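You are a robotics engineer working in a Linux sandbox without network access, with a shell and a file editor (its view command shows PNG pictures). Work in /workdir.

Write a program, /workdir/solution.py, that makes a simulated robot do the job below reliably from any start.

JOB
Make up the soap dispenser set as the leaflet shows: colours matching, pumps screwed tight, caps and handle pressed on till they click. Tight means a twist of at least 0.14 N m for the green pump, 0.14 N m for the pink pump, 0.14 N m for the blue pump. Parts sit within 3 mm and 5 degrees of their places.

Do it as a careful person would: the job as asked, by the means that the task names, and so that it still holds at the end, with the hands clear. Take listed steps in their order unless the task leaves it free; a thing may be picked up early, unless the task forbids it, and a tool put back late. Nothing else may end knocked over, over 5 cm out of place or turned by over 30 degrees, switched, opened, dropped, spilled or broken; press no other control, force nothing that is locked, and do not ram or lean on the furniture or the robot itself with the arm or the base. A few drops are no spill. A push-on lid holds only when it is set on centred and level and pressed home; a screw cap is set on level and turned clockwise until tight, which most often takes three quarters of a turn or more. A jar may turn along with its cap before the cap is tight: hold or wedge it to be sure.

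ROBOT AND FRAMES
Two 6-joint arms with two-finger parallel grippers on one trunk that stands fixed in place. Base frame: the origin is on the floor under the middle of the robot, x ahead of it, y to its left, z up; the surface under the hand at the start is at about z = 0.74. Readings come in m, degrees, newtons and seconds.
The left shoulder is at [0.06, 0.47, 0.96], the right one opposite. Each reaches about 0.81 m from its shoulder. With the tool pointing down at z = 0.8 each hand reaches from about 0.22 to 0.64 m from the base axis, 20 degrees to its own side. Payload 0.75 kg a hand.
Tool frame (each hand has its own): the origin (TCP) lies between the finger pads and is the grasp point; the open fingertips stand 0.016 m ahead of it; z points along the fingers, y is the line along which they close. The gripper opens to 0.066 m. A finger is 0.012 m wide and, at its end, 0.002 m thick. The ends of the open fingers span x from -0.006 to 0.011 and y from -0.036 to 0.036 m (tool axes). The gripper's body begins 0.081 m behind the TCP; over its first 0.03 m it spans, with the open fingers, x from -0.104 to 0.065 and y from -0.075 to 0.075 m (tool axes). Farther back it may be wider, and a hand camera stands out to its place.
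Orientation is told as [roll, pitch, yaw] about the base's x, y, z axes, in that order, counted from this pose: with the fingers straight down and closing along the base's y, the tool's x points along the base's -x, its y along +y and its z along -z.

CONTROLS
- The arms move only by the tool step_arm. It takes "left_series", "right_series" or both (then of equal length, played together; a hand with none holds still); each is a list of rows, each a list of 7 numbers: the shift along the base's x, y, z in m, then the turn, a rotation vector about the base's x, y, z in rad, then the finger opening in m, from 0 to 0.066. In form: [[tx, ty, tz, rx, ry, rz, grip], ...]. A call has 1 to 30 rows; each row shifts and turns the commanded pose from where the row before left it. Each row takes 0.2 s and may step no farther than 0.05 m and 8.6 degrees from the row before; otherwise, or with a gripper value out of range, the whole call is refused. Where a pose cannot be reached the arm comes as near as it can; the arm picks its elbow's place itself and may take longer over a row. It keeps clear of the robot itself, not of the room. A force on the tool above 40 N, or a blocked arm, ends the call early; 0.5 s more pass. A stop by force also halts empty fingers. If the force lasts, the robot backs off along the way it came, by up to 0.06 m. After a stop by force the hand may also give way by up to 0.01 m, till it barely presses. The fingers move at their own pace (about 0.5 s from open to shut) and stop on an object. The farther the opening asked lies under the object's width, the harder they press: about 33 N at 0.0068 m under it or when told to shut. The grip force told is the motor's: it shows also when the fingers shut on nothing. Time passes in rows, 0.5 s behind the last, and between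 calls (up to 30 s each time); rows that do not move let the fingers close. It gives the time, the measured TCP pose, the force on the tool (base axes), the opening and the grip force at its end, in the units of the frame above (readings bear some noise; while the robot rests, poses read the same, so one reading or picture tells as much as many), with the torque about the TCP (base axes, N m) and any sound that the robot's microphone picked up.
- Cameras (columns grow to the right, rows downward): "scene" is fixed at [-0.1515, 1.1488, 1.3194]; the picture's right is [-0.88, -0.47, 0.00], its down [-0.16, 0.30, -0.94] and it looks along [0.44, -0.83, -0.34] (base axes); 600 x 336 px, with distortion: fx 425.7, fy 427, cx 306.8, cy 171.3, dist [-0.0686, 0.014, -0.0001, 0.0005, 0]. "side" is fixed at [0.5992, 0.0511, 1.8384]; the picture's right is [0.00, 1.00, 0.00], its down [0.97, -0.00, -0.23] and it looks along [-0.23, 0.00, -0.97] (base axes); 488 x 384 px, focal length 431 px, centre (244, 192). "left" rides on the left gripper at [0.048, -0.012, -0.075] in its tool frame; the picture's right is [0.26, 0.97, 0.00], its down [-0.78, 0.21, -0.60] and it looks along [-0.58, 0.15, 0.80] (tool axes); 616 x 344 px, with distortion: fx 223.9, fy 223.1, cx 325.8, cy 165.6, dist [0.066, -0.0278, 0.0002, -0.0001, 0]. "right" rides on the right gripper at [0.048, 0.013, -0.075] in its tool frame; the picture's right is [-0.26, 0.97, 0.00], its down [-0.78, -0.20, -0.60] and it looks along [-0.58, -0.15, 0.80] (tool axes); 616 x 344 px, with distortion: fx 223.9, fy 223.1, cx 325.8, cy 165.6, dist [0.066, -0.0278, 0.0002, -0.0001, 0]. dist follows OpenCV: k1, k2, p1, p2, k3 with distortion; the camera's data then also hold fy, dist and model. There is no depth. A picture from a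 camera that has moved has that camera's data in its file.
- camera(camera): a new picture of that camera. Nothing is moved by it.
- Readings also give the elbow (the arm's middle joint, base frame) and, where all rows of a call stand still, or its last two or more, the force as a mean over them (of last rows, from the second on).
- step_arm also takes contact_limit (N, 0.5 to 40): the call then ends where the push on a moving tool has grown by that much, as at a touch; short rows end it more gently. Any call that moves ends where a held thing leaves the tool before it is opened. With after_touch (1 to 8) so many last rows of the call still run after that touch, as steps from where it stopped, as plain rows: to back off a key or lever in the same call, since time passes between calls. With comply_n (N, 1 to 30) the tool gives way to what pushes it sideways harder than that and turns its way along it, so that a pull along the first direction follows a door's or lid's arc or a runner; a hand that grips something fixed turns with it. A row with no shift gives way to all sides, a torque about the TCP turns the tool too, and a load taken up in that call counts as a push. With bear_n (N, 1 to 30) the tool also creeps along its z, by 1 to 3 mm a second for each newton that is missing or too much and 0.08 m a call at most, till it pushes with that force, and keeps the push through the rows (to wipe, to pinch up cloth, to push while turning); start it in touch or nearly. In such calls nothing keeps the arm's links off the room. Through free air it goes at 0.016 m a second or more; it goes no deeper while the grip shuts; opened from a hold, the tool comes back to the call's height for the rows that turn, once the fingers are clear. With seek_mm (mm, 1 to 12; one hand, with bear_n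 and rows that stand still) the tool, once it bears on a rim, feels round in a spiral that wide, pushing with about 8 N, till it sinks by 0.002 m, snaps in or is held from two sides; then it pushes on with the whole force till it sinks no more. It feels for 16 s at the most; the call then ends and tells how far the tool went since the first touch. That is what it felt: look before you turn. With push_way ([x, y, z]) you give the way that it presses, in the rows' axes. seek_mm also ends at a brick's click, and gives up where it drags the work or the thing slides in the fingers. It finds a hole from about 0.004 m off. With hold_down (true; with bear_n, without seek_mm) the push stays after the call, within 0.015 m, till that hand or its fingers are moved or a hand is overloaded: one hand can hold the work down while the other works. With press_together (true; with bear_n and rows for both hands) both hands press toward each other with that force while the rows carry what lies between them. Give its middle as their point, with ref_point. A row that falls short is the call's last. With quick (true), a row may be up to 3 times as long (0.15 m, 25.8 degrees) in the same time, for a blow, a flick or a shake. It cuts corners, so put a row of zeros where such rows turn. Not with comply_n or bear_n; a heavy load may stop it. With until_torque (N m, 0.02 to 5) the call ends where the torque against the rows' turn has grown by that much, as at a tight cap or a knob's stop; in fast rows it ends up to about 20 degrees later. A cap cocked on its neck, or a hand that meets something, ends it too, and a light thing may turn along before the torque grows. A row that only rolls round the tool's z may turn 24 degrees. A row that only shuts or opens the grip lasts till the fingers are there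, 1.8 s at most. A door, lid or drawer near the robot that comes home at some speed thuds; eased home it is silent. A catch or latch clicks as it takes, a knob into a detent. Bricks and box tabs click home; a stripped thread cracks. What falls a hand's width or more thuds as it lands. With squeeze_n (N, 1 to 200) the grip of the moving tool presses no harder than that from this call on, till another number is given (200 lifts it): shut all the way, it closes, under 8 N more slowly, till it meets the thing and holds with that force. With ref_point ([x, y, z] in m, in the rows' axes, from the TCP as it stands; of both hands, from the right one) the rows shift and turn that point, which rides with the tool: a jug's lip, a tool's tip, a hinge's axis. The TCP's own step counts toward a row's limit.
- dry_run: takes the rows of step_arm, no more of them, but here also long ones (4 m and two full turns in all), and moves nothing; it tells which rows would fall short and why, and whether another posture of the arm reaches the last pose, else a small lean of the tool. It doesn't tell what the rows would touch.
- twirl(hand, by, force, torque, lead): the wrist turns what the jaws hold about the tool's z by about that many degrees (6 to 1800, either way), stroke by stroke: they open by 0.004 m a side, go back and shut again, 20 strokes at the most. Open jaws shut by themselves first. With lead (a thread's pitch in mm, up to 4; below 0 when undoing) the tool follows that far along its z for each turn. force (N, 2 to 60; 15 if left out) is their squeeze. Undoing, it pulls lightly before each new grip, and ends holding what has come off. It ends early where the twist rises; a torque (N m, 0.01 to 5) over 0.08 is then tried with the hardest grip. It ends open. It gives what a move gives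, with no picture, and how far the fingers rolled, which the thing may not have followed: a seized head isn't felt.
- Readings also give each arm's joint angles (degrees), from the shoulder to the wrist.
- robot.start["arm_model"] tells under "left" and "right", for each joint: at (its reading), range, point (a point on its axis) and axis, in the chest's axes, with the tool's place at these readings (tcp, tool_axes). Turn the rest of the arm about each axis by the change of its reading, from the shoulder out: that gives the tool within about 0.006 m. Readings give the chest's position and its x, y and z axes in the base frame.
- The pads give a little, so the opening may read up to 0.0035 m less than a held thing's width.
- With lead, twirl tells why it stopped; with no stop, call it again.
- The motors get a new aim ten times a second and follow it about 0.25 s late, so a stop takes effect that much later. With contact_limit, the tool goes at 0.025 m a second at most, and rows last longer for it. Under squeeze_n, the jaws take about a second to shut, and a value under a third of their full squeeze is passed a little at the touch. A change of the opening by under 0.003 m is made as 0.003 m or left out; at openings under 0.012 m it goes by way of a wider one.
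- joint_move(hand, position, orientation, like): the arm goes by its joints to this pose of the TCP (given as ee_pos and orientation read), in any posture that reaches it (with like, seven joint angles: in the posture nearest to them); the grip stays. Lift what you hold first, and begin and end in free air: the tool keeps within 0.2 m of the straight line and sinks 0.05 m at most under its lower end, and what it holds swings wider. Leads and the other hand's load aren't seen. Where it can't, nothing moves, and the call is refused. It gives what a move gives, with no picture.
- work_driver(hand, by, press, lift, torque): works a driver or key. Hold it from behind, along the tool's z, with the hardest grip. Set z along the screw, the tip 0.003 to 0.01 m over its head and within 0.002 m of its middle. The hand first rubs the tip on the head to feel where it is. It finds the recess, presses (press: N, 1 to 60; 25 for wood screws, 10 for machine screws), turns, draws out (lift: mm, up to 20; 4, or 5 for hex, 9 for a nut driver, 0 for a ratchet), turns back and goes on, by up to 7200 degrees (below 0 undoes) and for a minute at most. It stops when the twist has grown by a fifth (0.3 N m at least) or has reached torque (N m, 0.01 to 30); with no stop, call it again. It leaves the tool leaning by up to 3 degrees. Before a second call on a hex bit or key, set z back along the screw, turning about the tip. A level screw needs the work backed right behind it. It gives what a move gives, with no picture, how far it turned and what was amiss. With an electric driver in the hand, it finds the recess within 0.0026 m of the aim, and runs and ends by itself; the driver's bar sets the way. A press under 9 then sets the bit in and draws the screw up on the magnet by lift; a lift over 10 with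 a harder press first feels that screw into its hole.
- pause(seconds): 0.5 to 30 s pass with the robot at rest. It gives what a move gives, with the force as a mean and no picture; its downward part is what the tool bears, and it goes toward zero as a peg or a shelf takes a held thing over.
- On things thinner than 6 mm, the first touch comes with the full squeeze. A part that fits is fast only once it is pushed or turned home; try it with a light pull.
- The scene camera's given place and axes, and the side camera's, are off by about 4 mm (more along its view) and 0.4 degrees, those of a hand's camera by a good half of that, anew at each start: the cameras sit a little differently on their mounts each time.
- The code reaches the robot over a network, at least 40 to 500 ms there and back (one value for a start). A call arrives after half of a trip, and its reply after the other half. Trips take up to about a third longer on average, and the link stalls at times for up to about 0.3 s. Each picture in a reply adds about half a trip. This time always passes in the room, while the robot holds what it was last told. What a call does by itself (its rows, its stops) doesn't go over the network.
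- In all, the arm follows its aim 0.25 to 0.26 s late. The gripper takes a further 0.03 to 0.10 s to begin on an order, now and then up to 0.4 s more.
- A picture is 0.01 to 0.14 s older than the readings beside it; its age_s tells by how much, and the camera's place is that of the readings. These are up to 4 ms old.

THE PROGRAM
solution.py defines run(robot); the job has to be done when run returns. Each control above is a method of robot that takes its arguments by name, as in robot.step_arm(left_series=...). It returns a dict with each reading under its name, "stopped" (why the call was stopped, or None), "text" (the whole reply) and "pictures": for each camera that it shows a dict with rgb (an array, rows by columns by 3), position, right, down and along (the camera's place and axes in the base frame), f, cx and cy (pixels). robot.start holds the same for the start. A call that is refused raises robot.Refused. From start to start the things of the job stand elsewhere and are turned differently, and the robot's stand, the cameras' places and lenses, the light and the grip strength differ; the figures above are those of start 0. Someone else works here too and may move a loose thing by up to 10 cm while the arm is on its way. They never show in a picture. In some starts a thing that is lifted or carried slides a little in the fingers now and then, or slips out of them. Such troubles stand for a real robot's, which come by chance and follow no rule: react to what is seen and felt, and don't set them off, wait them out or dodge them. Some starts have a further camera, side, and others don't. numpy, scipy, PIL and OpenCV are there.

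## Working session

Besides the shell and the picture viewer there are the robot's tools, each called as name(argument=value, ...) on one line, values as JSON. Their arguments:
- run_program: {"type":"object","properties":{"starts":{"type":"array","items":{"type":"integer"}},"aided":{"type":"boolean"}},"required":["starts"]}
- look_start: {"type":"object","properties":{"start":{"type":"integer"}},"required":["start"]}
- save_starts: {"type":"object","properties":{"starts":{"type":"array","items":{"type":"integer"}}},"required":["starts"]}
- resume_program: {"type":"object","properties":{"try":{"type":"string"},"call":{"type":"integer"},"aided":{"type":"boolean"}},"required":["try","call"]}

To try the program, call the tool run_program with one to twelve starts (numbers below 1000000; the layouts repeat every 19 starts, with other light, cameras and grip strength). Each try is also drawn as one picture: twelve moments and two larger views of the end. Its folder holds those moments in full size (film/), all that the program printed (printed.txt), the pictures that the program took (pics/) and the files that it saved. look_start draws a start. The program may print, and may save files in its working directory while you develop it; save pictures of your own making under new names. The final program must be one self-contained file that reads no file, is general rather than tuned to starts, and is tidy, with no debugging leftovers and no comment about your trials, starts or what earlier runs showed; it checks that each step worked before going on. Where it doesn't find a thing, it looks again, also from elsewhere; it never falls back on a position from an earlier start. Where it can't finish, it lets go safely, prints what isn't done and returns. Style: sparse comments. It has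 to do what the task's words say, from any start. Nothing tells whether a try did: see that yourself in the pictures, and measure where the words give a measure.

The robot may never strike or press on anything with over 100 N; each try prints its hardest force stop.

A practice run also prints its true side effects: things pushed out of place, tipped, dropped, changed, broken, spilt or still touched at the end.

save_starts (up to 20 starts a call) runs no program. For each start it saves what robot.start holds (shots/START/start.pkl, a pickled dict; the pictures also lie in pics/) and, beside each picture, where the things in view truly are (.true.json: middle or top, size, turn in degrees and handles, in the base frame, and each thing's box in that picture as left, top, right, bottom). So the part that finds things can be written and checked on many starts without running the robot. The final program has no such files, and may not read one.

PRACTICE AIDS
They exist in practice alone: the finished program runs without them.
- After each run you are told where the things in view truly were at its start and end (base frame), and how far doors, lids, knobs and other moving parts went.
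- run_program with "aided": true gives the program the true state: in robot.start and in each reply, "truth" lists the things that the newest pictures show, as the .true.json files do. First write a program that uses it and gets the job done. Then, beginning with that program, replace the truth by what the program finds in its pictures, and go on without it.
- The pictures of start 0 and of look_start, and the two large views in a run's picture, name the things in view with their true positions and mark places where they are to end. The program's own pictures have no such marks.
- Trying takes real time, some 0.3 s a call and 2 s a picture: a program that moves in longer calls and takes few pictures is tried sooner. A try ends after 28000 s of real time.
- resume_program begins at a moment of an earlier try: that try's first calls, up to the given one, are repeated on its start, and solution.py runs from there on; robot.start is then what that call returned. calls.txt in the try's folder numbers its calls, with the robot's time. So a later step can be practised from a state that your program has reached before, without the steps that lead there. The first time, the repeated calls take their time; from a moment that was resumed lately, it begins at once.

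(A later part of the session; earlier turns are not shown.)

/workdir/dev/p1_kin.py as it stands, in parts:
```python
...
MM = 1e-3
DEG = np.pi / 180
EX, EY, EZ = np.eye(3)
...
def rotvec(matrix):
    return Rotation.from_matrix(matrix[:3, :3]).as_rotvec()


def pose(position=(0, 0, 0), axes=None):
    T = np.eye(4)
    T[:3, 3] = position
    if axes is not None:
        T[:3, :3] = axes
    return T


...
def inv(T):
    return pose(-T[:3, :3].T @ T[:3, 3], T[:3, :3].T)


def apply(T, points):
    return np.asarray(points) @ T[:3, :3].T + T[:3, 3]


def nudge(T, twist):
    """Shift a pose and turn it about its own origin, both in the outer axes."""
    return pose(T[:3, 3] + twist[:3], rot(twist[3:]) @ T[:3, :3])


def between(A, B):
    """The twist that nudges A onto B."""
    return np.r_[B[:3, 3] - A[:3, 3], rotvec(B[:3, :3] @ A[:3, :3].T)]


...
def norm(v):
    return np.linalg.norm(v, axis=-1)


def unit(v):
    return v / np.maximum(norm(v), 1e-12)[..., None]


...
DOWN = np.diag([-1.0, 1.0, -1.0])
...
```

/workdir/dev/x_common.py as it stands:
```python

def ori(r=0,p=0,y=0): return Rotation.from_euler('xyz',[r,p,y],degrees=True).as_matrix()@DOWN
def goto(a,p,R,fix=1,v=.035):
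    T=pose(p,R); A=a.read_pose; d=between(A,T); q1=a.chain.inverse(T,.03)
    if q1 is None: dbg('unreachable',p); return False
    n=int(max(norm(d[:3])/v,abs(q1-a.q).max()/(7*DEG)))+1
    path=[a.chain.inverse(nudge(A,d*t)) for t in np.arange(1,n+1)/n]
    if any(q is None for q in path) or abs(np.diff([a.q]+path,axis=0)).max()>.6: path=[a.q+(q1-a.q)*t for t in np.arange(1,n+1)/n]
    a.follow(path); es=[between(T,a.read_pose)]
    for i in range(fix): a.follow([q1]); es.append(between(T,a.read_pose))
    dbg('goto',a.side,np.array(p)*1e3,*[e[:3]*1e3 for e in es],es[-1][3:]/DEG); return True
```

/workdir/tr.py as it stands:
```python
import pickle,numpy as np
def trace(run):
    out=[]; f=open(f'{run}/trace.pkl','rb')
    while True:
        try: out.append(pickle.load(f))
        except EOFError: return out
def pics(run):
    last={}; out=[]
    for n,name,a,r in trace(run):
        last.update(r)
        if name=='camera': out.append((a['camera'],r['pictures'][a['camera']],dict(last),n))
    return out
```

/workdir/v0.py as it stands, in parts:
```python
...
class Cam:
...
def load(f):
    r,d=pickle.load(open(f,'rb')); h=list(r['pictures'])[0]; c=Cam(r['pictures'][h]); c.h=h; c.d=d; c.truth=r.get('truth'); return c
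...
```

View /workdir/m1.png

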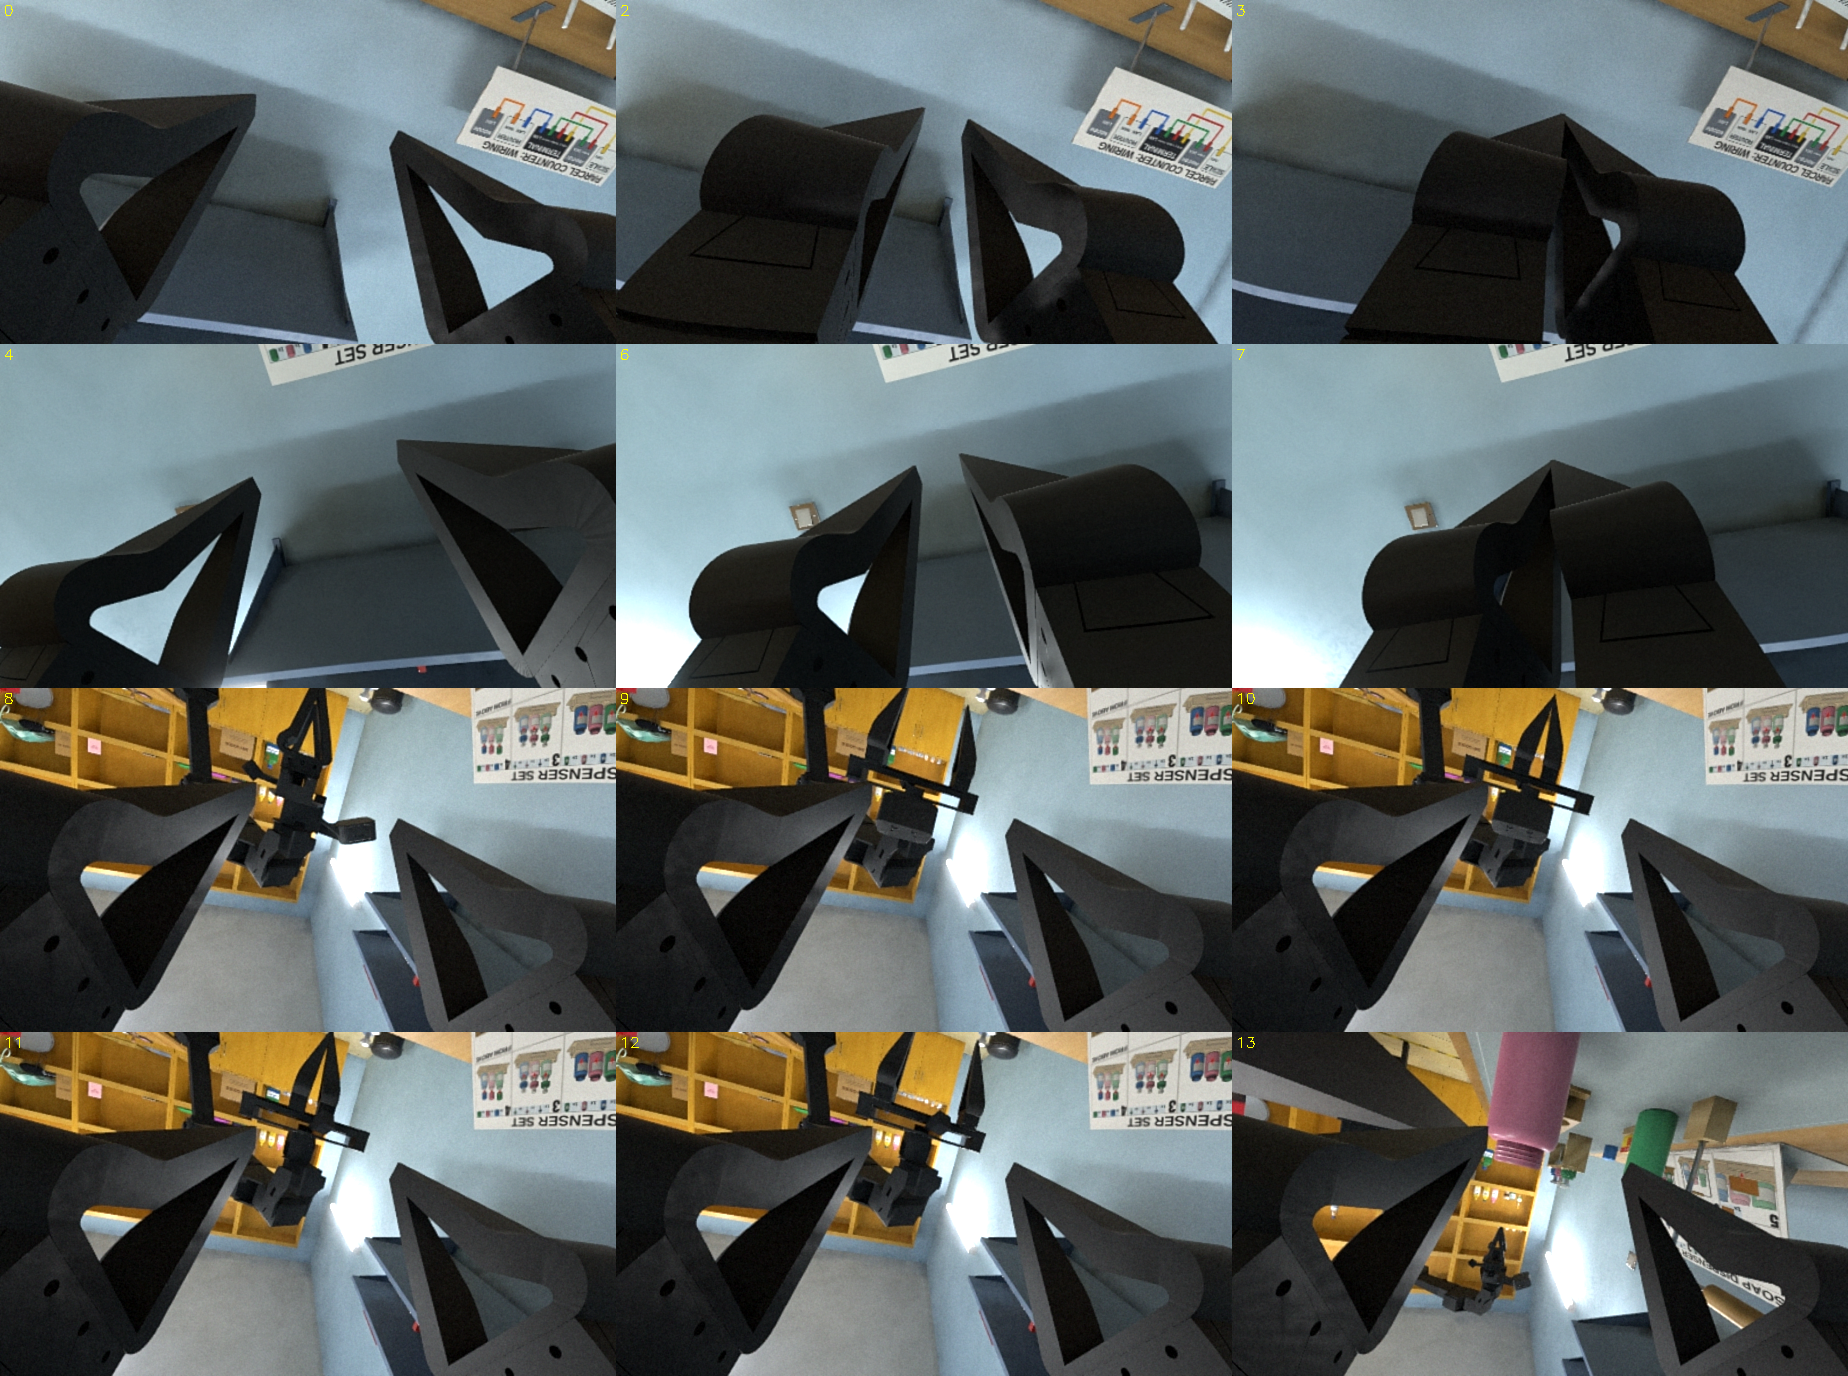

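```bash
cd /workdir
python3 -c "
from tr import *; import cv2
P=pics('runs/007_start1'); print(len(P))
def L(i):
    im=np.clip(P[i][1]['rgb'][:230,140:510,::-1]*1.4,0,255).astype(np.uint8); cv2.putText(im,str(i),(3,15),0,.5,(0,255,255)); return im
ims=[L(i) for i in range(15,40)]
cv2.imwrite('m1.png',np.vstack([np.hstack(ims[i*5:i*5+5]) for i in range(5)]))
"
```

```text
40
```

View /workdir/m1.png

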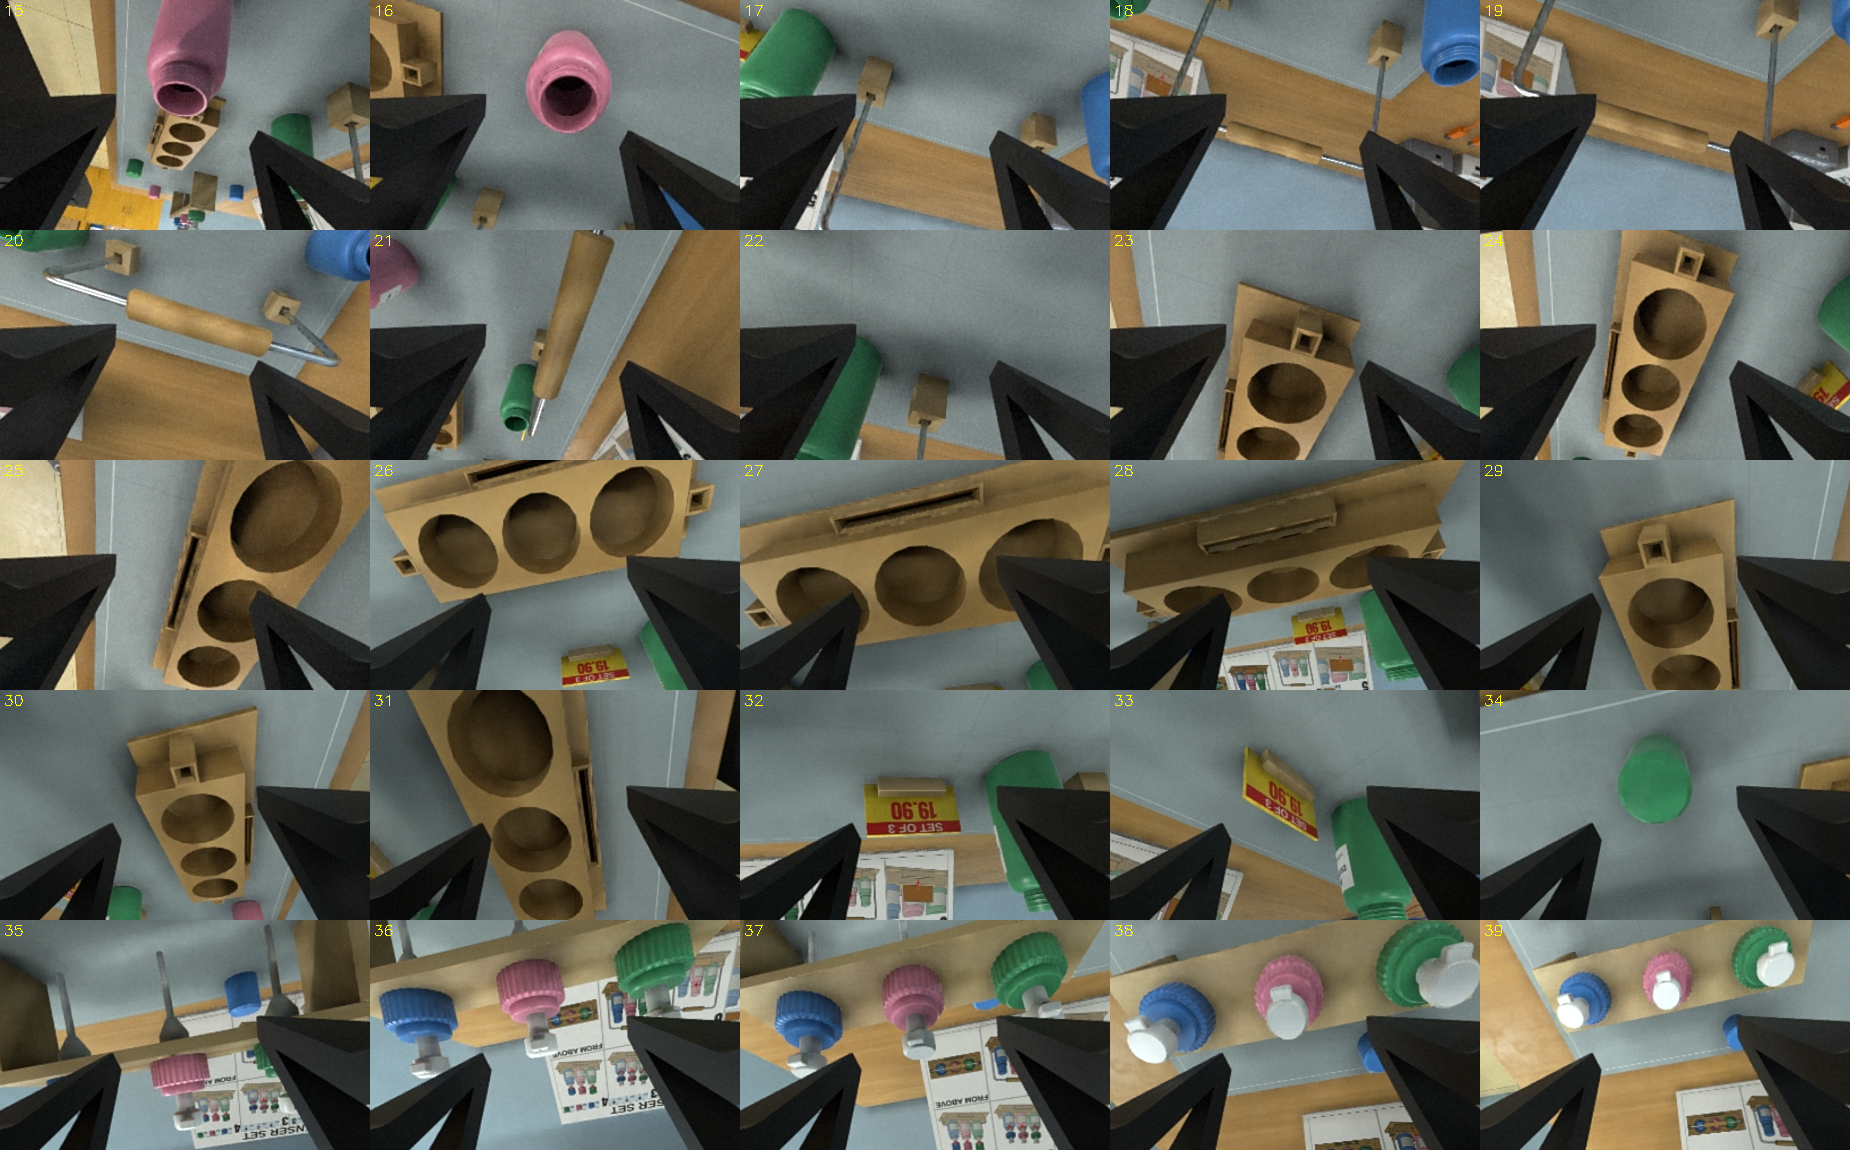

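```bash
cd /workdir; cat > t5.py <<'E'
from v0 import *; from tr import *
P=pics('runs/007_start1')
def tool_cam(i):
    h,p,d,_=P[i]; c=Cam(p); R=ori(*d[h+'_orientation']); c.p=R.T@(c.p-d[h+'_ee_pos']); c.R=R.T@c.R; return c
def ray(c,u):
    x=cv2.undistortPoints(np.array(u,float).reshape(-1,1,2),np.array([[c.f[0],0,c.c[0]],[0,c.f[1],c.c[1]],[0,0,1]]),c.k).reshape(-1,2)
    return np.c_[x,np.ones(len(x))]@c.R.T
c=tool_cam(0); print(c.p*1e3,c.R.T*1000)
for i in (13,20,4,30): print(tool_cam(i).p*1e3, tool_cam(i).R.T.ravel()*1000)
for y,U in((-.033,[(255,94),(255,110),(143,312),(160,128),(120,112),(75,125),(48,175),(50,210),(0,262),(238,126),(136,298),(80,185),(170,180)]),(.033,[(398,131),(390,147),(430,338),(485,205),(530,210),(575,230),(587,265),(580,285),(616,310),(409,163),(449,332),(553,265),(480,232)])):
    d=ray(c,U); X=c.p+d*((y-c.p[1])/d[:,1])[:,None]; print((X[:,[0,2]]*1e3).round(1).tolist())
ims=[]
for i,cr in((8,(230,0,390,210)),(9,(210,0,370,210)),(10,(210,0,370,210)),(11,(220,0,380,210))):
    ims.append(cv2.resize(np.clip(P[i][1]['rgb'][cr[1]:cr[3],cr[0]:cr[2],::-1]*2.2,0,255).astype(np.uint8),None,fx=3,fy=3,interpolation=cv2.INTER_CUBIC))
cv2.imwrite('m1.png',np.hstack(ims))
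E
python3 t5.py
```

```text
[ 47.38 -13.13 -75.62] [[ 256.73  966.48    1.06]
 [-775.57  206.67 -596.47]
 [-576.7   152.31  802.63]]
[ 47.32 -12.82 -74.85] [ 257.02  966.4    -1.   -775.28  205.57 -597.23 -576.96  154.28  802.07]
[ 47.39 -13.37 -75.21] [ 257.01  966.41    2.23 -775.27  207.56 -596.55 -576.97  151.59  802.57]
[ 47.47  12.98 -74.74] [-255.14  966.9     0.57 -776.35 -204.51 -596.2  -576.35 -152.56  802.84]
[ 47.76  12.39 -75.27] [-256.28  966.6    -1.01 -775.63 -206.27 -596.54 -576.82 -152.1   802.58]
[[9.4, 15.9], [1.4, 18.1], [-5.5, -57.9], [25.6, -44.7], [30.9, -50.8], [32.0, -56.2], [29.1, -60.1], [26.0, -61.3], [25.4, -66.2], [5.9, -6.0], [0.3, -57.9], [26.1, -58.1], [15.0, -44.7]]
[[7.1, 20.4], [-1.9, 20.1], [-17.3, -53.4], [18.7, -37.9], [25.3, -45.2], [28.2, -52.0], [25.8, -56.6], [23.0, -58.2], [24.7, -62.6], [4.3, -1.8], [-9.2, -54.5], [21.7, -54.3], [13.6, -41.8]]
```

View /workdir/m1.png

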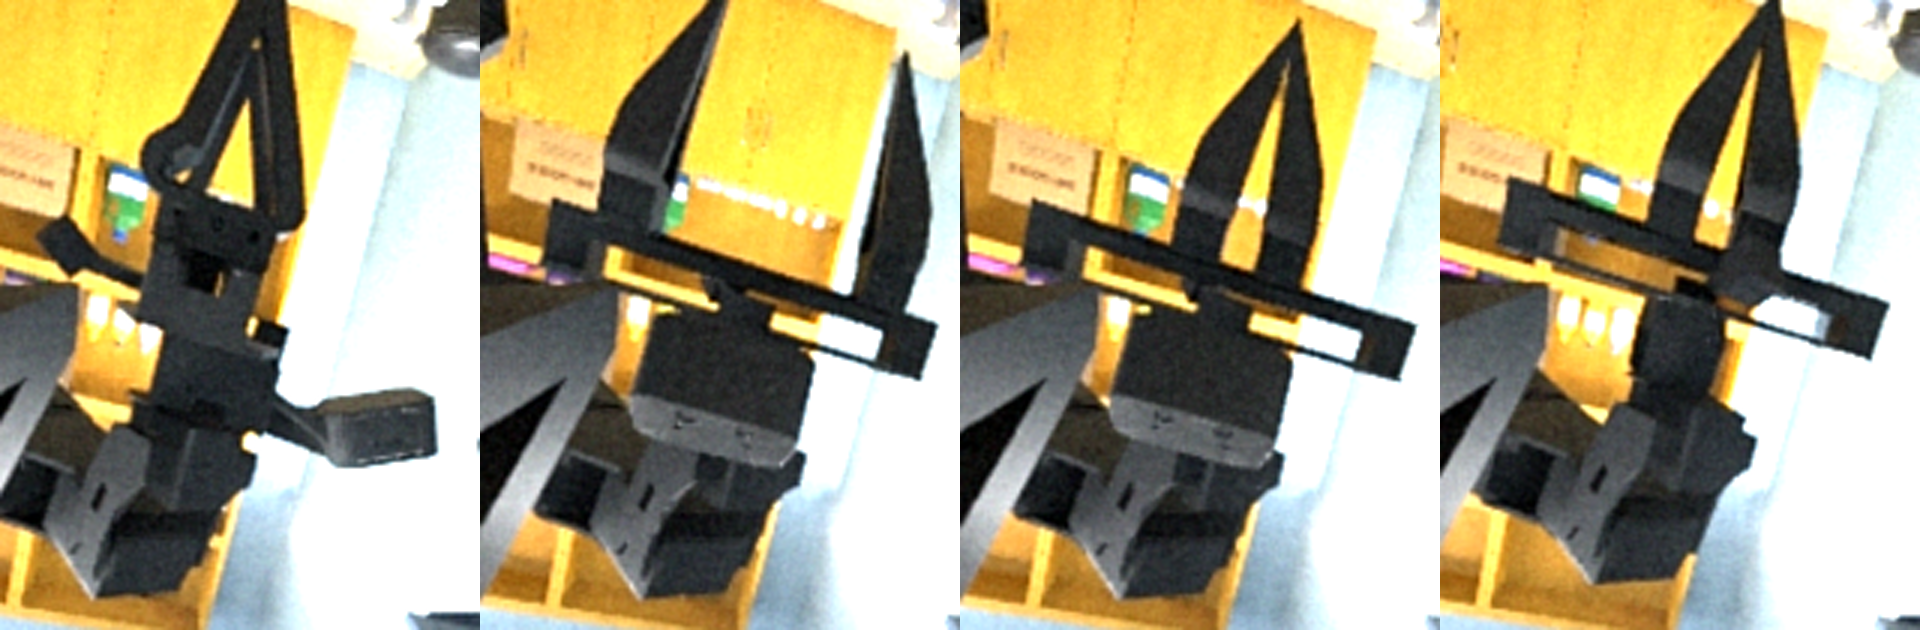

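```bash
cd /workdir; cat > dev/p3_shape.py <<'E'


# ---------------------------------------------------------------- shapes (sizes given in mm)

class Box:
    def __init__(self, stuff, x, y, z, traced=True):
        self.stuff, self.traced = stuff, traced
        low, high = np.sort(np.array([x, y, z], float)).T * MM
        self.place, self.half = pose((low + high) / 2), (high - low) / 2
        self.reach = norm(self.half)

    def hit(self, eye, rays):
        rays = np.where(np.abs(rays) < 1e-9, 1e-9, rays)
        a, b = (-self.half - eye) / rays, (self.half - eye) / rays
        enter, leave = np.minimum(a, b).max(1), np.maximum(a, b).min(1)
        return np.where((enter <= leave) & (enter > 0), enter, np.inf)

    def distance(self, points):
        d = np.abs(points) - self.half
        return norm(np.maximum(d, 0)) + np.minimum(d.max(-1), 0)

    def outline(self, eye, step):
        """Points and tangents of the silhouette as seen from eye."""
        points, tangents = [np.zeros((0, 3))], [np.zeros((0, 3))]
        for k in range(3):
            i, j = (k + 1) % 3, (k + 2) % 3
            count = int(2 * self.half[k] / step)
            for si, sj in ((1, 1), (1, -1), (-1, 1), (-1, -1)):
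                if count and (si * eye[i] > self.half[i]) != (sj * eye[j] > self.half[j]):
                    p = np.zeros((count, 3))
                    p[:, i], p[:, j] = si, sj
                    p[:, k] = (2 * np.arange(count) + 1) / count - 1
                    points.append(p * self.half)
                    tangents.append(np.tile(np.eye(3)[k], (count, 1)))
        return np.vstack(points), np.vstack(tangents)


class Cone:
    """A cylinder or a cut cone between two points; a bare number is a height on the z axis."""

    def __init__(self, stuff, a, b, radius, end_radius=None, traced=True):
        self.stuff, self.traced = stuff, traced
        a, b = (np.array([0, 0, p] if np.isscalar(p) else p, float) * MM for p in (a, b))
        z = unit(b - a)
        y = unit(np.cross(z, EX))
        self.place = pose((a + b) / 2, np.array([np.cross(y, z), y, z]).T)
        self.half = norm(b - a) / 2
        end_radius = radius if end_radius is None else end_radius
        self.radius = (radius + end_radius) / 2 * MM
        self.taper = (end_radius - radius) * MM / (2 * self.half)
        self.reach = np.hypot(self.half, max(radius, end_radius) * MM)

    def hit(self, eye, rays):
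        r, k = self.radius + self.taper * eye[2], self.taper
        dz = np.where(np.abs(rays[:, 2]) < 1e-9, 1e-9, rays[:, 2])
        a = rays[:, 0] ** 2 + rays[:, 1] ** 2 - (k * dz) ** 2 + 1e-12
        b = rays[:, :2] @ eye[:2] - r * k * dz
        root = b * b - a * (eye[:2] @ eye[:2] - r * r)
        t = (-b - np.sqrt(np.maximum(root, 0))) / a
        best = np.where((root > 0) & (t > 0) & (np.abs(eye[2] + t * dz) <= self.half), t, np.inf)
        end = np.sign(eye[2]) * self.half
        t = (end - eye[2]) / dz
        inside = norm(eye[:2] + t[:, None] * rays[:, :2]) <= self.radius + k * end
        return np.minimum(best, np.where(inside & (t > 0), t, np.inf))

    def distance(self, points):
        z = points[..., 2]
        side = norm(points[..., :2]) - self.radius - self.taper * np.clip(z, -self.half, self.half)
        end = np.abs(z) - self.half
        return np.hypot(np.maximum(side, 0), np.maximum(end, 0)) + np.minimum(np.maximum(side, end), 0)

    def outline(self, eye, step):
        points, tangents = [np.zeros((0, 3))], [np.zeros((0, 3))]
        off, level = norm(eye[:2]), self.radius + self.taper * eye[2]
        count = int(2 * self.half / step + 0.5)
        if count and off > abs(level):
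            z = ((2 * np.arange(count) + 1) / count - 1) * self.half
            for sign in (1, -1):
                angle = np.arctan2(eye[1], eye[0]) + sign * np.arccos(level / off)
                out = np.array([np.cos(angle), np.sin(angle), 0])
                points.append(np.outer(self.radius + self.taper * z, out) + np.outer(z, EZ))
                tangents.append(np.tile(EZ + self.taper * out, (count, 1)))
        for sign in (1, -1):
            r = self.radius + sign * self.taper * self.half
            angle = np.linspace(0, 2 * np.pi, int(2 * np.pi * r / step) + 3, endpoint=False)
            out = np.c_[np.cos(angle), np.sin(angle), 0 * angle]
            out = out[(out @ eye > level) != (sign * eye[2] > self.half)]
            points.append(out * r + EZ * sign * self.half)
            tangents.append(np.cross(EZ, out))
        return np.vstack(points), np.vstack(tangents)
E
cat > dev/p4_parts.py <<'E'


# ---------------------------------------------------------------- the set
# The board's frame lies on its surface under the carrier's middle hole, x away from the pocket.

COLOURS = ("green", "pink", "blue")
HOLE_Y = {"green": 60.0, "pink": 0.0, "blue": -60.0}
LEG_Y = 99.0
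RACK_X, RACK_Y, RACK_TOP = 110.0, (-200.0, -275.0, -350.0), 88.0
TICKET_STAND, HANDLE_STAND = (150.0, 20.0), (145.0, 270.0)


def board_solids():
    solids = [Box("board", (-105, 255), (-450, 450), (-9, 0)),
              Box("wood", (-45, 33), (-108, 108), (0, 4)),
              Box("wood", (-31, 31), (-91, 91), (4, 34)),
              Box("wood", (-40, -31), (-39, 39), (4, 22)),
              Box("wood", (85, 135), (-390, -160), (80, RACK_TOP)),
              Box("wood", (85, 135), (-390, -382), (0, 80)),
              Box("wood", (85, 135), (-168, -160), (0, 80))]
    solids += [Cone("hole", (0, y, 33.9), (0, y, 34.05), 26.5) for y in HOLE_Y.values()]
    (tx, ty), (hx, hy) = TICKET_STAND, HANDLE_STAND
    for s in (1, -1):
        solids += [Box("wood", (-7.5, 7.5), (s * 91, s * 106.5), (4, 34)),
                   Box("wood", (tx + s * 2, tx + s * 8), (ty - 28, ty + 28), (0, 10)),
                   Box("wood", (hx - 12, hx + 12), (hy + s * LEG_Y - 12, hy + s * LEG_Y + 12), (0, 30))]
    return solids


def bottle_solids(colour):
    return [Cone(colour, 0, 3, 22.5, 25), Cone(colour, 3, 84, 25), Cone(colour, 84, 89, 25, 22.5),
            Cone(colour, 89, 93, 22.5, 16), Cone(colour, 93, 106, 16.5), Cone("hole", 105.9, 106.05, 14)]


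def pump_solids(colour):
    """The origin is in the middle of the collar's lower rim."""
    return [Cone(colour, 0, 16, 20.3), Cone(colour, 16, 24, 15.5), Cone("white", 24, 40, 5),
            Cone("white", 40, 50, 10.5), Cone("grey", -22, 0, 8, traced=False), Cone("grey", -77, -22, 2.5, traced=False)]


def cap_solids(colour):
    return [Cone(colour, 0, 35, 18), Cone(colour, 35, 37, 18, 16)]


def ticket_solids():
    return [Box("ticket", (-1.5, 1.5), (-35, 35), (0, 42))]


def handle_solids():
    solids = [Cone("wood", (0, -42, 180), (0, 42, 180), 9)]
    for s in (1, -1):
        solids += [Cone("steel", (0, s * 42, 180), (0, s * 86, 180), 3),
                   Cone("steel", (0, s * 86, 180), (0, s * LEG_Y, 167), 4, traced=False),
                   Cone("steel", (0, s * LEG_Y, 0), (0, s * LEG_Y, 167), 3)]
    return solids
E
cat > dev/p5_view.py <<'E'


# ---------------------------------------------------------------- pictures

STUFFS = ["none", "board", "hole", "white", "grey", "steel", "wood", "ticket", "green", "pink", "blue"]
STUFF = {name: index for index, name in enumerate(STUFFS)}
BOARD_TINT = np.array([0.88, 1.0, 1.05])
# hue, its tolerance (degrees) and the least saturation, with the board taken as neutral
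HUES = {"wood": (32, 20, 0.3), "ticket": (25, 45, 0.6), "green": (135, 40, 0.25),
        "pink": (342, 22, 0.22), "blue": (217, 28, 0.3)}


class View:
    """One picture, with a soft mask and a linear contrast image for each colour."""

    def __init__(self, picture):
        axes = np.array([picture["right"], picture["down"], picture["along"]], float).T
        u, _, v = np.linalg.svd(axes)
        self.told = pose(picture["position"], u @ v)
        self.focal = np.array([picture["f"], picture.get("fy", picture["f"])])
        self.centre = np.array([picture["cx"], picture["cy"]])
        self.dist = np.array(picture.get("dist", np.zeros(5)), float)
        self.raw = cv2.GaussianBlur(np.asarray(picture["rgb"], np.float32), (0, 0), 0.6)
        self.size = np.array(self.raw.shape[1::-1])
        self.widest = 1.1 * np.sum((np.maximum(self.centre, self.size - self.centre) / self.focal) ** 2)
        self.clear = np.zeros(self.raw.shape[:2], np.float32)
        self.clear[2:-2, 2:-2] = 1
        self.balance(BOARD_TINT)

    def balance(self, tint):
        rgb = self.raw / np.float32(tint / tint[1])
        self.rgb, self.light = rgb, rgb.mean(2)
        hue, saturation, value = cv2.split(cv2.cvtColor(cv2.GaussianBlur(rgb, (0, 0), 0.6), cv2.COLOR_RGB2HSV))
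        saturation = saturation * value / (value + 6)
        self.saturation = saturation
        self.masks, self.contrast = {}, {}
        for name, (middle, spread, least) in HUES.items():
            off = np.abs((hue - middle + 180) % 360 - 180)
            self.masks[name] = np.clip((spread - off) / 8 + 0.5, 0, 1) * np.clip((saturation - least) / 0.12 + 0.5, 0, 1)
            self.contrast[name] = rgb @ np.float32(np.cos((middle - np.array([0, 120, 240])) * DEG))

    def project(self, camera, points):
        local = (np.asarray(points) - camera[:3, 3]) @ camera[:3, :3]
        depth = np.maximum(local[..., 2], 1e-4)
        x, y = local[..., 0] / depth, local[..., 1] / depth
        r2 = x * x + y * y
        k1, k2, p1, p2, _ = self.dist
        near = np.minimum(r2, self.widest)
        scale = 1 + k1 * near + k2 * near ** 2
        inside = r2 < self.widest
        flat = np.stack([x * scale + inside * (2 * p1 * x * y + p2 * (r2 + 2 * x * x)),
                         y * scale + inside * (2 * p2 * x * y + p1 * (r2 + 2 * y * y))], -1)
        return np.clip(flat * self.focal + self.centre, -9000, 9000)

    def rays(self, camera, pixels):
        K = np.array([[self.focal[0], 0, self.centre[0]], [0, self.focal[1], self.centre[1]], [0, 0, 1]])
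        flat = cv2.undistortPoints(np.asarray(pixels, float).reshape(-1, 1, 2), K, self.dist).reshape(-1, 2)
        return unit(np.c_[flat, np.ones(len(flat))]) @ camera[:3, :3].T


def sample(image, pixels):
    flat = np.float32(pixels).reshape(-1, 2)
    grid = np.zeros((len(flat) // 1024 + 1, 1024, 2), np.float32)
    grid.reshape(-1, 2)[:len(flat)] = flat
    values = cv2.remap(image, grid, None, cv2.INTER_LINEAR).reshape(-1, *image.shape[2:])
    return values[:len(flat)].reshape(np.shape(pixels)[:-1] + image.shape[2:])


def cast(placed, eye, rays):
    """Index and distance of the first solid on each ray; placed lists (owner, solid, pose)."""
    first, depth = np.full(len(rays), -1), np.full(len(rays), np.inf)
    for index, (_, solid, T) in enumerate(placed):
        to_middle = T[:3, 3] - eye
        outside = to_middle @ to_middle - solid.reach ** 2
        near = np.flatnonzero(rays @ to_middle > np.sqrt(outside)) if outside > 0 else np.arange(len(rays))
        if len(near):
            t = solid.hit(-to_middle @ T[:3, :3], rays[near] @ T[:3, :3])
            closer = t < depth[near]
            first[near[closer]], depth[near[closer]] = index, t[closer]
    return first, depth


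class Edges:
    """Sample points on the visible outlines, with the stuff expected on either side."""

    def __init__(self, view, camera, placed, spacing=4.0):
        eye, focal = camera[:3, 3], view.focal[0]
        points, normals, solids = [np.zeros((0, 3))], [np.zeros((0, 3))], [np.zeros(0, int)]
        for index, (_, solid, T) in enumerate(placed):
            to_middle = T[:3, 3] - eye
            if solid.traced and to_middle @ camera[:3, 2] > 0.45 * norm(to_middle) - solid.reach:
                step = spacing * max(norm(to_middle), 0.08) / focal * (2 if solid.stuff == "board" else 1)
                p, t = solid.outline(-to_middle @ T[:3, :3], step)
                p = apply(T, p)
                n = unit(np.cross(t @ T[:3, :3].T, p - eye))
                points.append(p)
                normals.append(n * np.sign(-n @ to_middle)[:, None])
                solids.append(np.full(len(p), index))
        self.point, self.normal, self.solid = np.vstack(points), np.vstack(normals), np.hstack(solids)
        self.keep(sample(view.clear, view.project(camera, self.point)) > 0.99)
        reach = norm(self.point - eye)
        rays = (self.point - eye) / reach[:, None]
        offsets = np.array([-1.8, -0.15, 0.15, 2.5]) / focal
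        first, depth = cast(placed, eye, (rays + offsets[:, None, None] * self.normal).reshape(-1, 3))
        first, depth = first.reshape(4, -1), depth.reshape(4, -1)
        stuffs = np.array([STUFF[solid.stuff] for _, solid, _ in placed] + [0])
        self.inner, self.outer = stuffs[self.solid], stuffs[first[2]]
        self.keep((stuffs[first[0]] == self.inner) & (stuffs[first[1]] == self.inner)
                  & (np.abs(depth[1] - reach) < 8 * MM) & (depth[2] > reach - 2 * MM)
                  & (self.outer != self.inner) & (stuffs[first[3]] == self.outer))

    def keep(self, which):
        for name, values in vars(self).items():
            setattr(self, name, values[which])

    def measure(self, view, camera, span):
        """Find each edge within span pixels; shift is the angle from the model to it along the normal."""
        eye = camera[:3, 3]
        reach = norm(self.point - eye)[:, None]
        pixel = view.project(camera, self.point)
        across = view.project(camera, self.point + 1e-3 * reach * self.normal) - pixel
        along = unit(view.project(camera, self.point + 1e-3 * np.cross(self.normal, self.point - eye)) - pixel)
        self.per_pixel = 1e-3 / np.maximum(norm(across), 1e-6)
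        span = np.broadcast_to(span, len(pixel))
        half = int(2 * np.max(span, initial=1)) + 6
        steps = np.arange(-half, half + 1) / 2
        line = pixel[:, None] + steps[:, None] * unit(across)[:, None]
        band = line + np.array([-1.2, 0, 1.2])[:, None, None, None] * along[:, None]
        inside, outside = slice(0, -8), slice(8, None)
        light = sample(view.light, band).mean(0)
        level = (light[:, inside] + light[:, outside]) / 2 + 8
        slope = light[:, 2:-6] - light[:, 6:-2]
        hole = self.inner == STUFF["hole"]
        slope = np.where(hole[:, None], -slope, np.abs(slope))
        fits = np.ones_like(slope)
        plain = self.inner < STUFF["wood"]
        for name in HUES:
            for sign, rows in ((1, self.inner == STUFF[name]), (-1, plain & (self.outer == STUFF[name]))):
                if name == "wood" and sign < 0:
                    rows = rows | (self.inner == STUFF["board"])
                if rows.any():
                    mask = sample(view.masks[name], band[:, rows]).mean(0)
                    contrast = sample(view.contrast[name], band[:, rows]).mean(0)
                    rim = hole[rows, None]
                    slope[rows] = np.where(rim, slope[rows], sign * (contrast[:, 2:-6] - contrast[:, 6:-2]))
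                    fits[rows] = np.where(rim, mask[:, outside], sign * (mask[:, inside] - mask[:, outside]))
        clear = sample(view.clear, line) > 0.99
        strength = slope / level
        peak = np.zeros_like(slope, bool)
        peak[:, 1:-1] = (slope[:, 1:-1] >= slope[:, :-2]) & (slope[:, 1:-1] > slope[:, 2:])
        steps = steps[4:-4]
        usable = peak & clear[:, inside] & clear[:, outside] & (fits > 0.3) & (strength > 0.07)
        usable &= np.abs(steps) <= span[:, None]
        score = usable * np.abs(strength) * fits * np.exp(-(steps / span[:, None]) ** 2)
        best = np.clip(score.argmax(1), 1, len(steps) - 2)
        rows = np.arange(len(best))
        a, b, c = (slope[rows, best + k] for k in (-1, 0, 1))
        self.found = score[rows, best] > 0
        self.shift = self.found * (steps[best] + 0.25 * (a - c) / np.minimum(a - 2 * b + c, -1e-6)) * self.per_pixel
E
cat > build.sh <<'E'
#!/bin/bash
cd /workdir; cat dev/p[0-9]*.py > lib.py
E
chmod +x build.sh; ./build.sh
cat > t6.py <<'E'
# finger edges + mounts
from lib import *; from tr import *
from scipy.optimize import least_squares
import glob
D=[]
def add(h,p,d,key):
    v=View(p); T=pose(d[h+'_ee_pos'],Rotation.from_euler('xyz',d[h+'_orientation'],degrees=True).as_matrix()@DOWN); D.append((h,v,d[h+'_width'],key,inv(T)@v.told))
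for f in glob.glob('shots/*/start.pkl'):
    d=pickle.load(open(f,'rb'))
    for h in('left','right'): add(h,d['pictures'][h],d,f+h); D[-1][1].masks=D[-1][1].contrast=D[-1][1].rgb=None
NOM={}
for h in('left','right'):
    M=np.mean([x[4] for x in D if x[0]==h],0); u,_,vv=np.linalg.svd(M[:3,:3]); M[:3,:3]=u@vv; NOM[h]=M; print(h,M[:3,3]*1e3,rotvec(M)*1000,np.std([between(M,x[4]) for x in D if x[0]==h],0)*1e3)
for h,p,d,_ in pics('runs/007_start1')[:8]:
    if d[h+'_width']>.04: add(h,p,d,'shots/1/start.pkl'+h)
keys=sorted(set(x[3] for x in D)); off=np.zeros((len(keys),6))
G=np.array([[8,0,17],[-1,0,17],[-22,7,-52],[8,1,17],[20,24,-30.]]); G0=G.copy()
SEG=[(0,1,np.linspace(.25,.75,4)),(1,2,np.linspace(.05,.85,24)),(3,4,np.linspace(.05,.7,16))]
def pts(G,w):
    P=[];T=[];C=[]
    for s in(1,-1):
        g=(G*MM+[0,w/2,0])*[1,s,1]
        for a,b,t in SEG: P.append(g[a]+t[:,None]*(g[b]-g[a])); T.append(np.tile(g[b]-g[a],(len(t),1))); C.append(np.tile(g.mean(0),(len(t),1)))
    return map(np.vstack,(P,T,C))
for it,span in enumerate((25,20,12,8,5,3,3,3)):
    n=15+6*len(keys); H=np.diag(np.r_[np.full(15,1/5.**2),np.tile([1/.0023**2]*3+[1/.004**2]*3,len(keys))]); b=-H@np.r_[(G-G0).ravel(),off.ravel()]; res=[]
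    for h,v,w,key,_ in D:
        k=keys.index(key); cam=nudge(NOM[h],off[k]); P,T,C=pts(G,w); u=v.project(cam,P); t=unit(v.project(cam,P+T*1e-3)-u); nn=t[:,::-1]*[1,-1]; nn*=np.sign(((u-v.project(cam,C))*nn).sum(1))[:,None]
        st=np.arange(-span*2-3,span*2+4)/2; L=sum(sample(v.light,u[:,None]+st[:,None]*nn[:,None]+o*t[:,None]) for o in(-1.5,0,1.5))/3
        g=L[:,4:]-L[:,:-4]; sc=g/(L[:,4:]+L[:,:-4]+10)*(L[:,:-4]>1); i=np.clip(sc.argmax(1),1,g.shape[1]-2); r=np.arange(len(i))
        for _ in range(3): i=np.clip(i+(g[r,i+1]>g[r,i]),1,g.shape[1]-2)
        a_,b_,c_=g[r,i-1],g[r,i],g[r,i+1]; d=st[i+2]+np.clip(.25*(a_-c_)/np.minimum(a_-2*b_+c_,-1e-6),-.5,.5); wt=(sc[r,i]>.15)/(1+(d/(span/4))**2)**2/1.0**2
        def f(G,o): P,_,_=pts(G,w); return ((v.project(nudge(NOM[h],o),P)-u)*nn).sum(1)
        J=np.array([f(G+e.reshape(5,3)*.01,off[k])/.01 for e in np.eye(15)]+[f(G,off[k]+e*1e-5)/1e-5 for e in np.eye(6)]).T
        ix=np.r_[:15,15+6*k:21+6*k]; H[np.ix_(ix,ix)]+=J.T@(J*wt[:,None]); b[ix]+=J.T@(wt*d); res.append(np.where(wt>0,d,np.nan))
    x=np.linalg.solve(H,b); G+=x[:15].reshape(5,3); off+=x[15:].reshape(-1,6)
    print(span,np.nanmedian(np.abs(res)))
print(G,np.nanmedian(res,0),off.mean(0)*1e3,off.std(0)*1e3,abs(off).max(0)*1e3,sep='\n')
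pickle.dump((NOM,dict(zip(keys,off)),G),open('mounts.pkl','wb'))
E
python3 t6.py
```

```text
left [ 47.47 -12.55 -75.41] [-543.31 -418.46 1263.96] [0.47 0.47 0.14 1.14 1.07 0.75]
right [ 47.83  12.62 -75.29] [-447.91 -582.52 1759.09] [0.34 0.41 0.17 1.04 1.09 0.92]
25 3.6192988604307175
20 0.5368787404149771
12 0.14854660630226135
8 0.10111147165298462
5 0.08160685002803802
3 0.07717003300786018
3 0.07482855767011642
3 0.07382456213235855
[[  8.    -0.23  14.89]
 [ -0.61  -0.29  14.91]
 [-24.33   6.18 -51.24]
 [  8.26   1.78  17.37]
 [ 18.3   21.73 -31.28]]
[ 0.03  0.02  0.05  0.    0.05  0.05  0.07  0.05  0.04  0.    0.01  0.02  0.01  0.02  0.03  0.   -0.01 -0.03 -0.01 -0.02 -0.01 -0.02 -0.02  0.01 -0.04 -0.05 -0.07 -0.07 -0.08 -0.07 -0.03 -0.    0.01
 -0.01 -0.03 -0.02  0.01 -0.    0.03 -0.04  0.01  0.02 -0.01 -0.    0.   -0.04 -0.01  0.   -0.02  0.   -0.03 -0.05 -0.04 -0.03 -0.03 -0.02  0.   -0.02 -0.01 -0.01  0.01  0.01  0.01 -0.    0.01 -0.03
  0.01  0.05  0.04  0.02  0.04  0.08 -0.06  0.01  0.04  0.06  0.05  0.04  0.05  0.01  0.   -0.02  0.01  0.03 -0.01 -0.01  0.03 -0.01]
[ 0.02 -0.08  0.02 -0.98  0.   -0.07]
[1.5  1.46 2.33 1.35 1.11 1.78]
[3.54 3.99 5.96 3.88 2.75 4.16]
```

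save_starts(starts=[20,21,22,23,24,25,26,27,28,29,30,31,32,33,34,35,36,37,46,65])

```text
shots/20: start.pkl, pics/000_scene.true.json, pics/000_right.true.json, pics/000_left.true.json, pics/000_side.true.json
shots/21: start.pkl, pics/000_scene.true.json, pics/000_right.true.json, pics/000_left.true.json, pics/000_side.true.json
shots/22: start.pkl, pics/000_scene.true.json, pics/000_right.true.json, pics/000_left.true.json, pics/000_side.true.json
shots/23: start.pkl, pics/000_scene.true.json, pics/000_right.true.json, pics/000_left.true.json, pics/000_side.true.json
shots/24: start.pkl, pics/000_scene.true.json, pics/000_right.true.json, pics/000_left.true.json, pics/000_side.true.json
shots/25: start.pkl, pics/000_scene.true.json, pics/000_right.true.json, pics/000_left.true.json, pics/000_side.true.json
shots/26: start.pkl, pics/000_scene.true.json, pics/000_right.true.json, pics/000_left.true.json, pics/000_side.true.json
shots/27: start.pkl, pics/000_scene.true.json, pics/000_right.true.json, pics/000_left.true.json, pics/000_side.true.json
shots/28: start.pkl, pics/000_scene.true.json, pics/000_right.true.json, pics/000_left.true.json, pics/000_side.true.json
shots/29: start.pkl, pics/000_scene.true.json, pics/000_right.true.json, pics/000_left.true.json, pics/000_side.true.json
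shots/30: start.pkl, pics/000_scene.true.json, pics/000_right.true.json, pics/000_left.true.json, pics/000_side.true.json
shots/31: start.pkl, pics/000_scene.true.json, pics/000_right.true.json, pics/000_left.true.json, pics/000_side.true.json
shots/32: start.pkl, pics/000_scene.true.json, pics/000_right.true.json, pics/000_left.true.json, pics/000_side.true.json
shots/33: start.pkl, pics/000_scene.true.json, pics/000_right.true.json, pics/000_left.true.json, pics/000_side.true.json
shots/34: start.pkl, pics/000_scene.true.json, pics/000_right.true.json, pics/000_left.true.json, pics/000_side.true.json
shots/35: start.pkl, pics/000_scene.true.json, pics/000_right.true.json, pics/000_left.true.json, pics/000_side.true.json
shots/36: start.pkl, pics/000_scene.true.json, pics/000_right.true.json, pics/000_left.true.json, pics/000_side.true.json
shots/37: start.pkl, pics/000_scene.true.json, pics/000_right.true.json, pics/000_left.true.json, pics/000_side.true.json
shots/46: start.pkl, pics/000_scene.true.json, pics/000_right.true.json, pics/000_left.true.json, pics/000_side.true.json
shots/65: start.pkl, pics/000_scene.true.json, pics/000_right.true.json, pics/000_left.true.json, pics/000_side.true.json
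```

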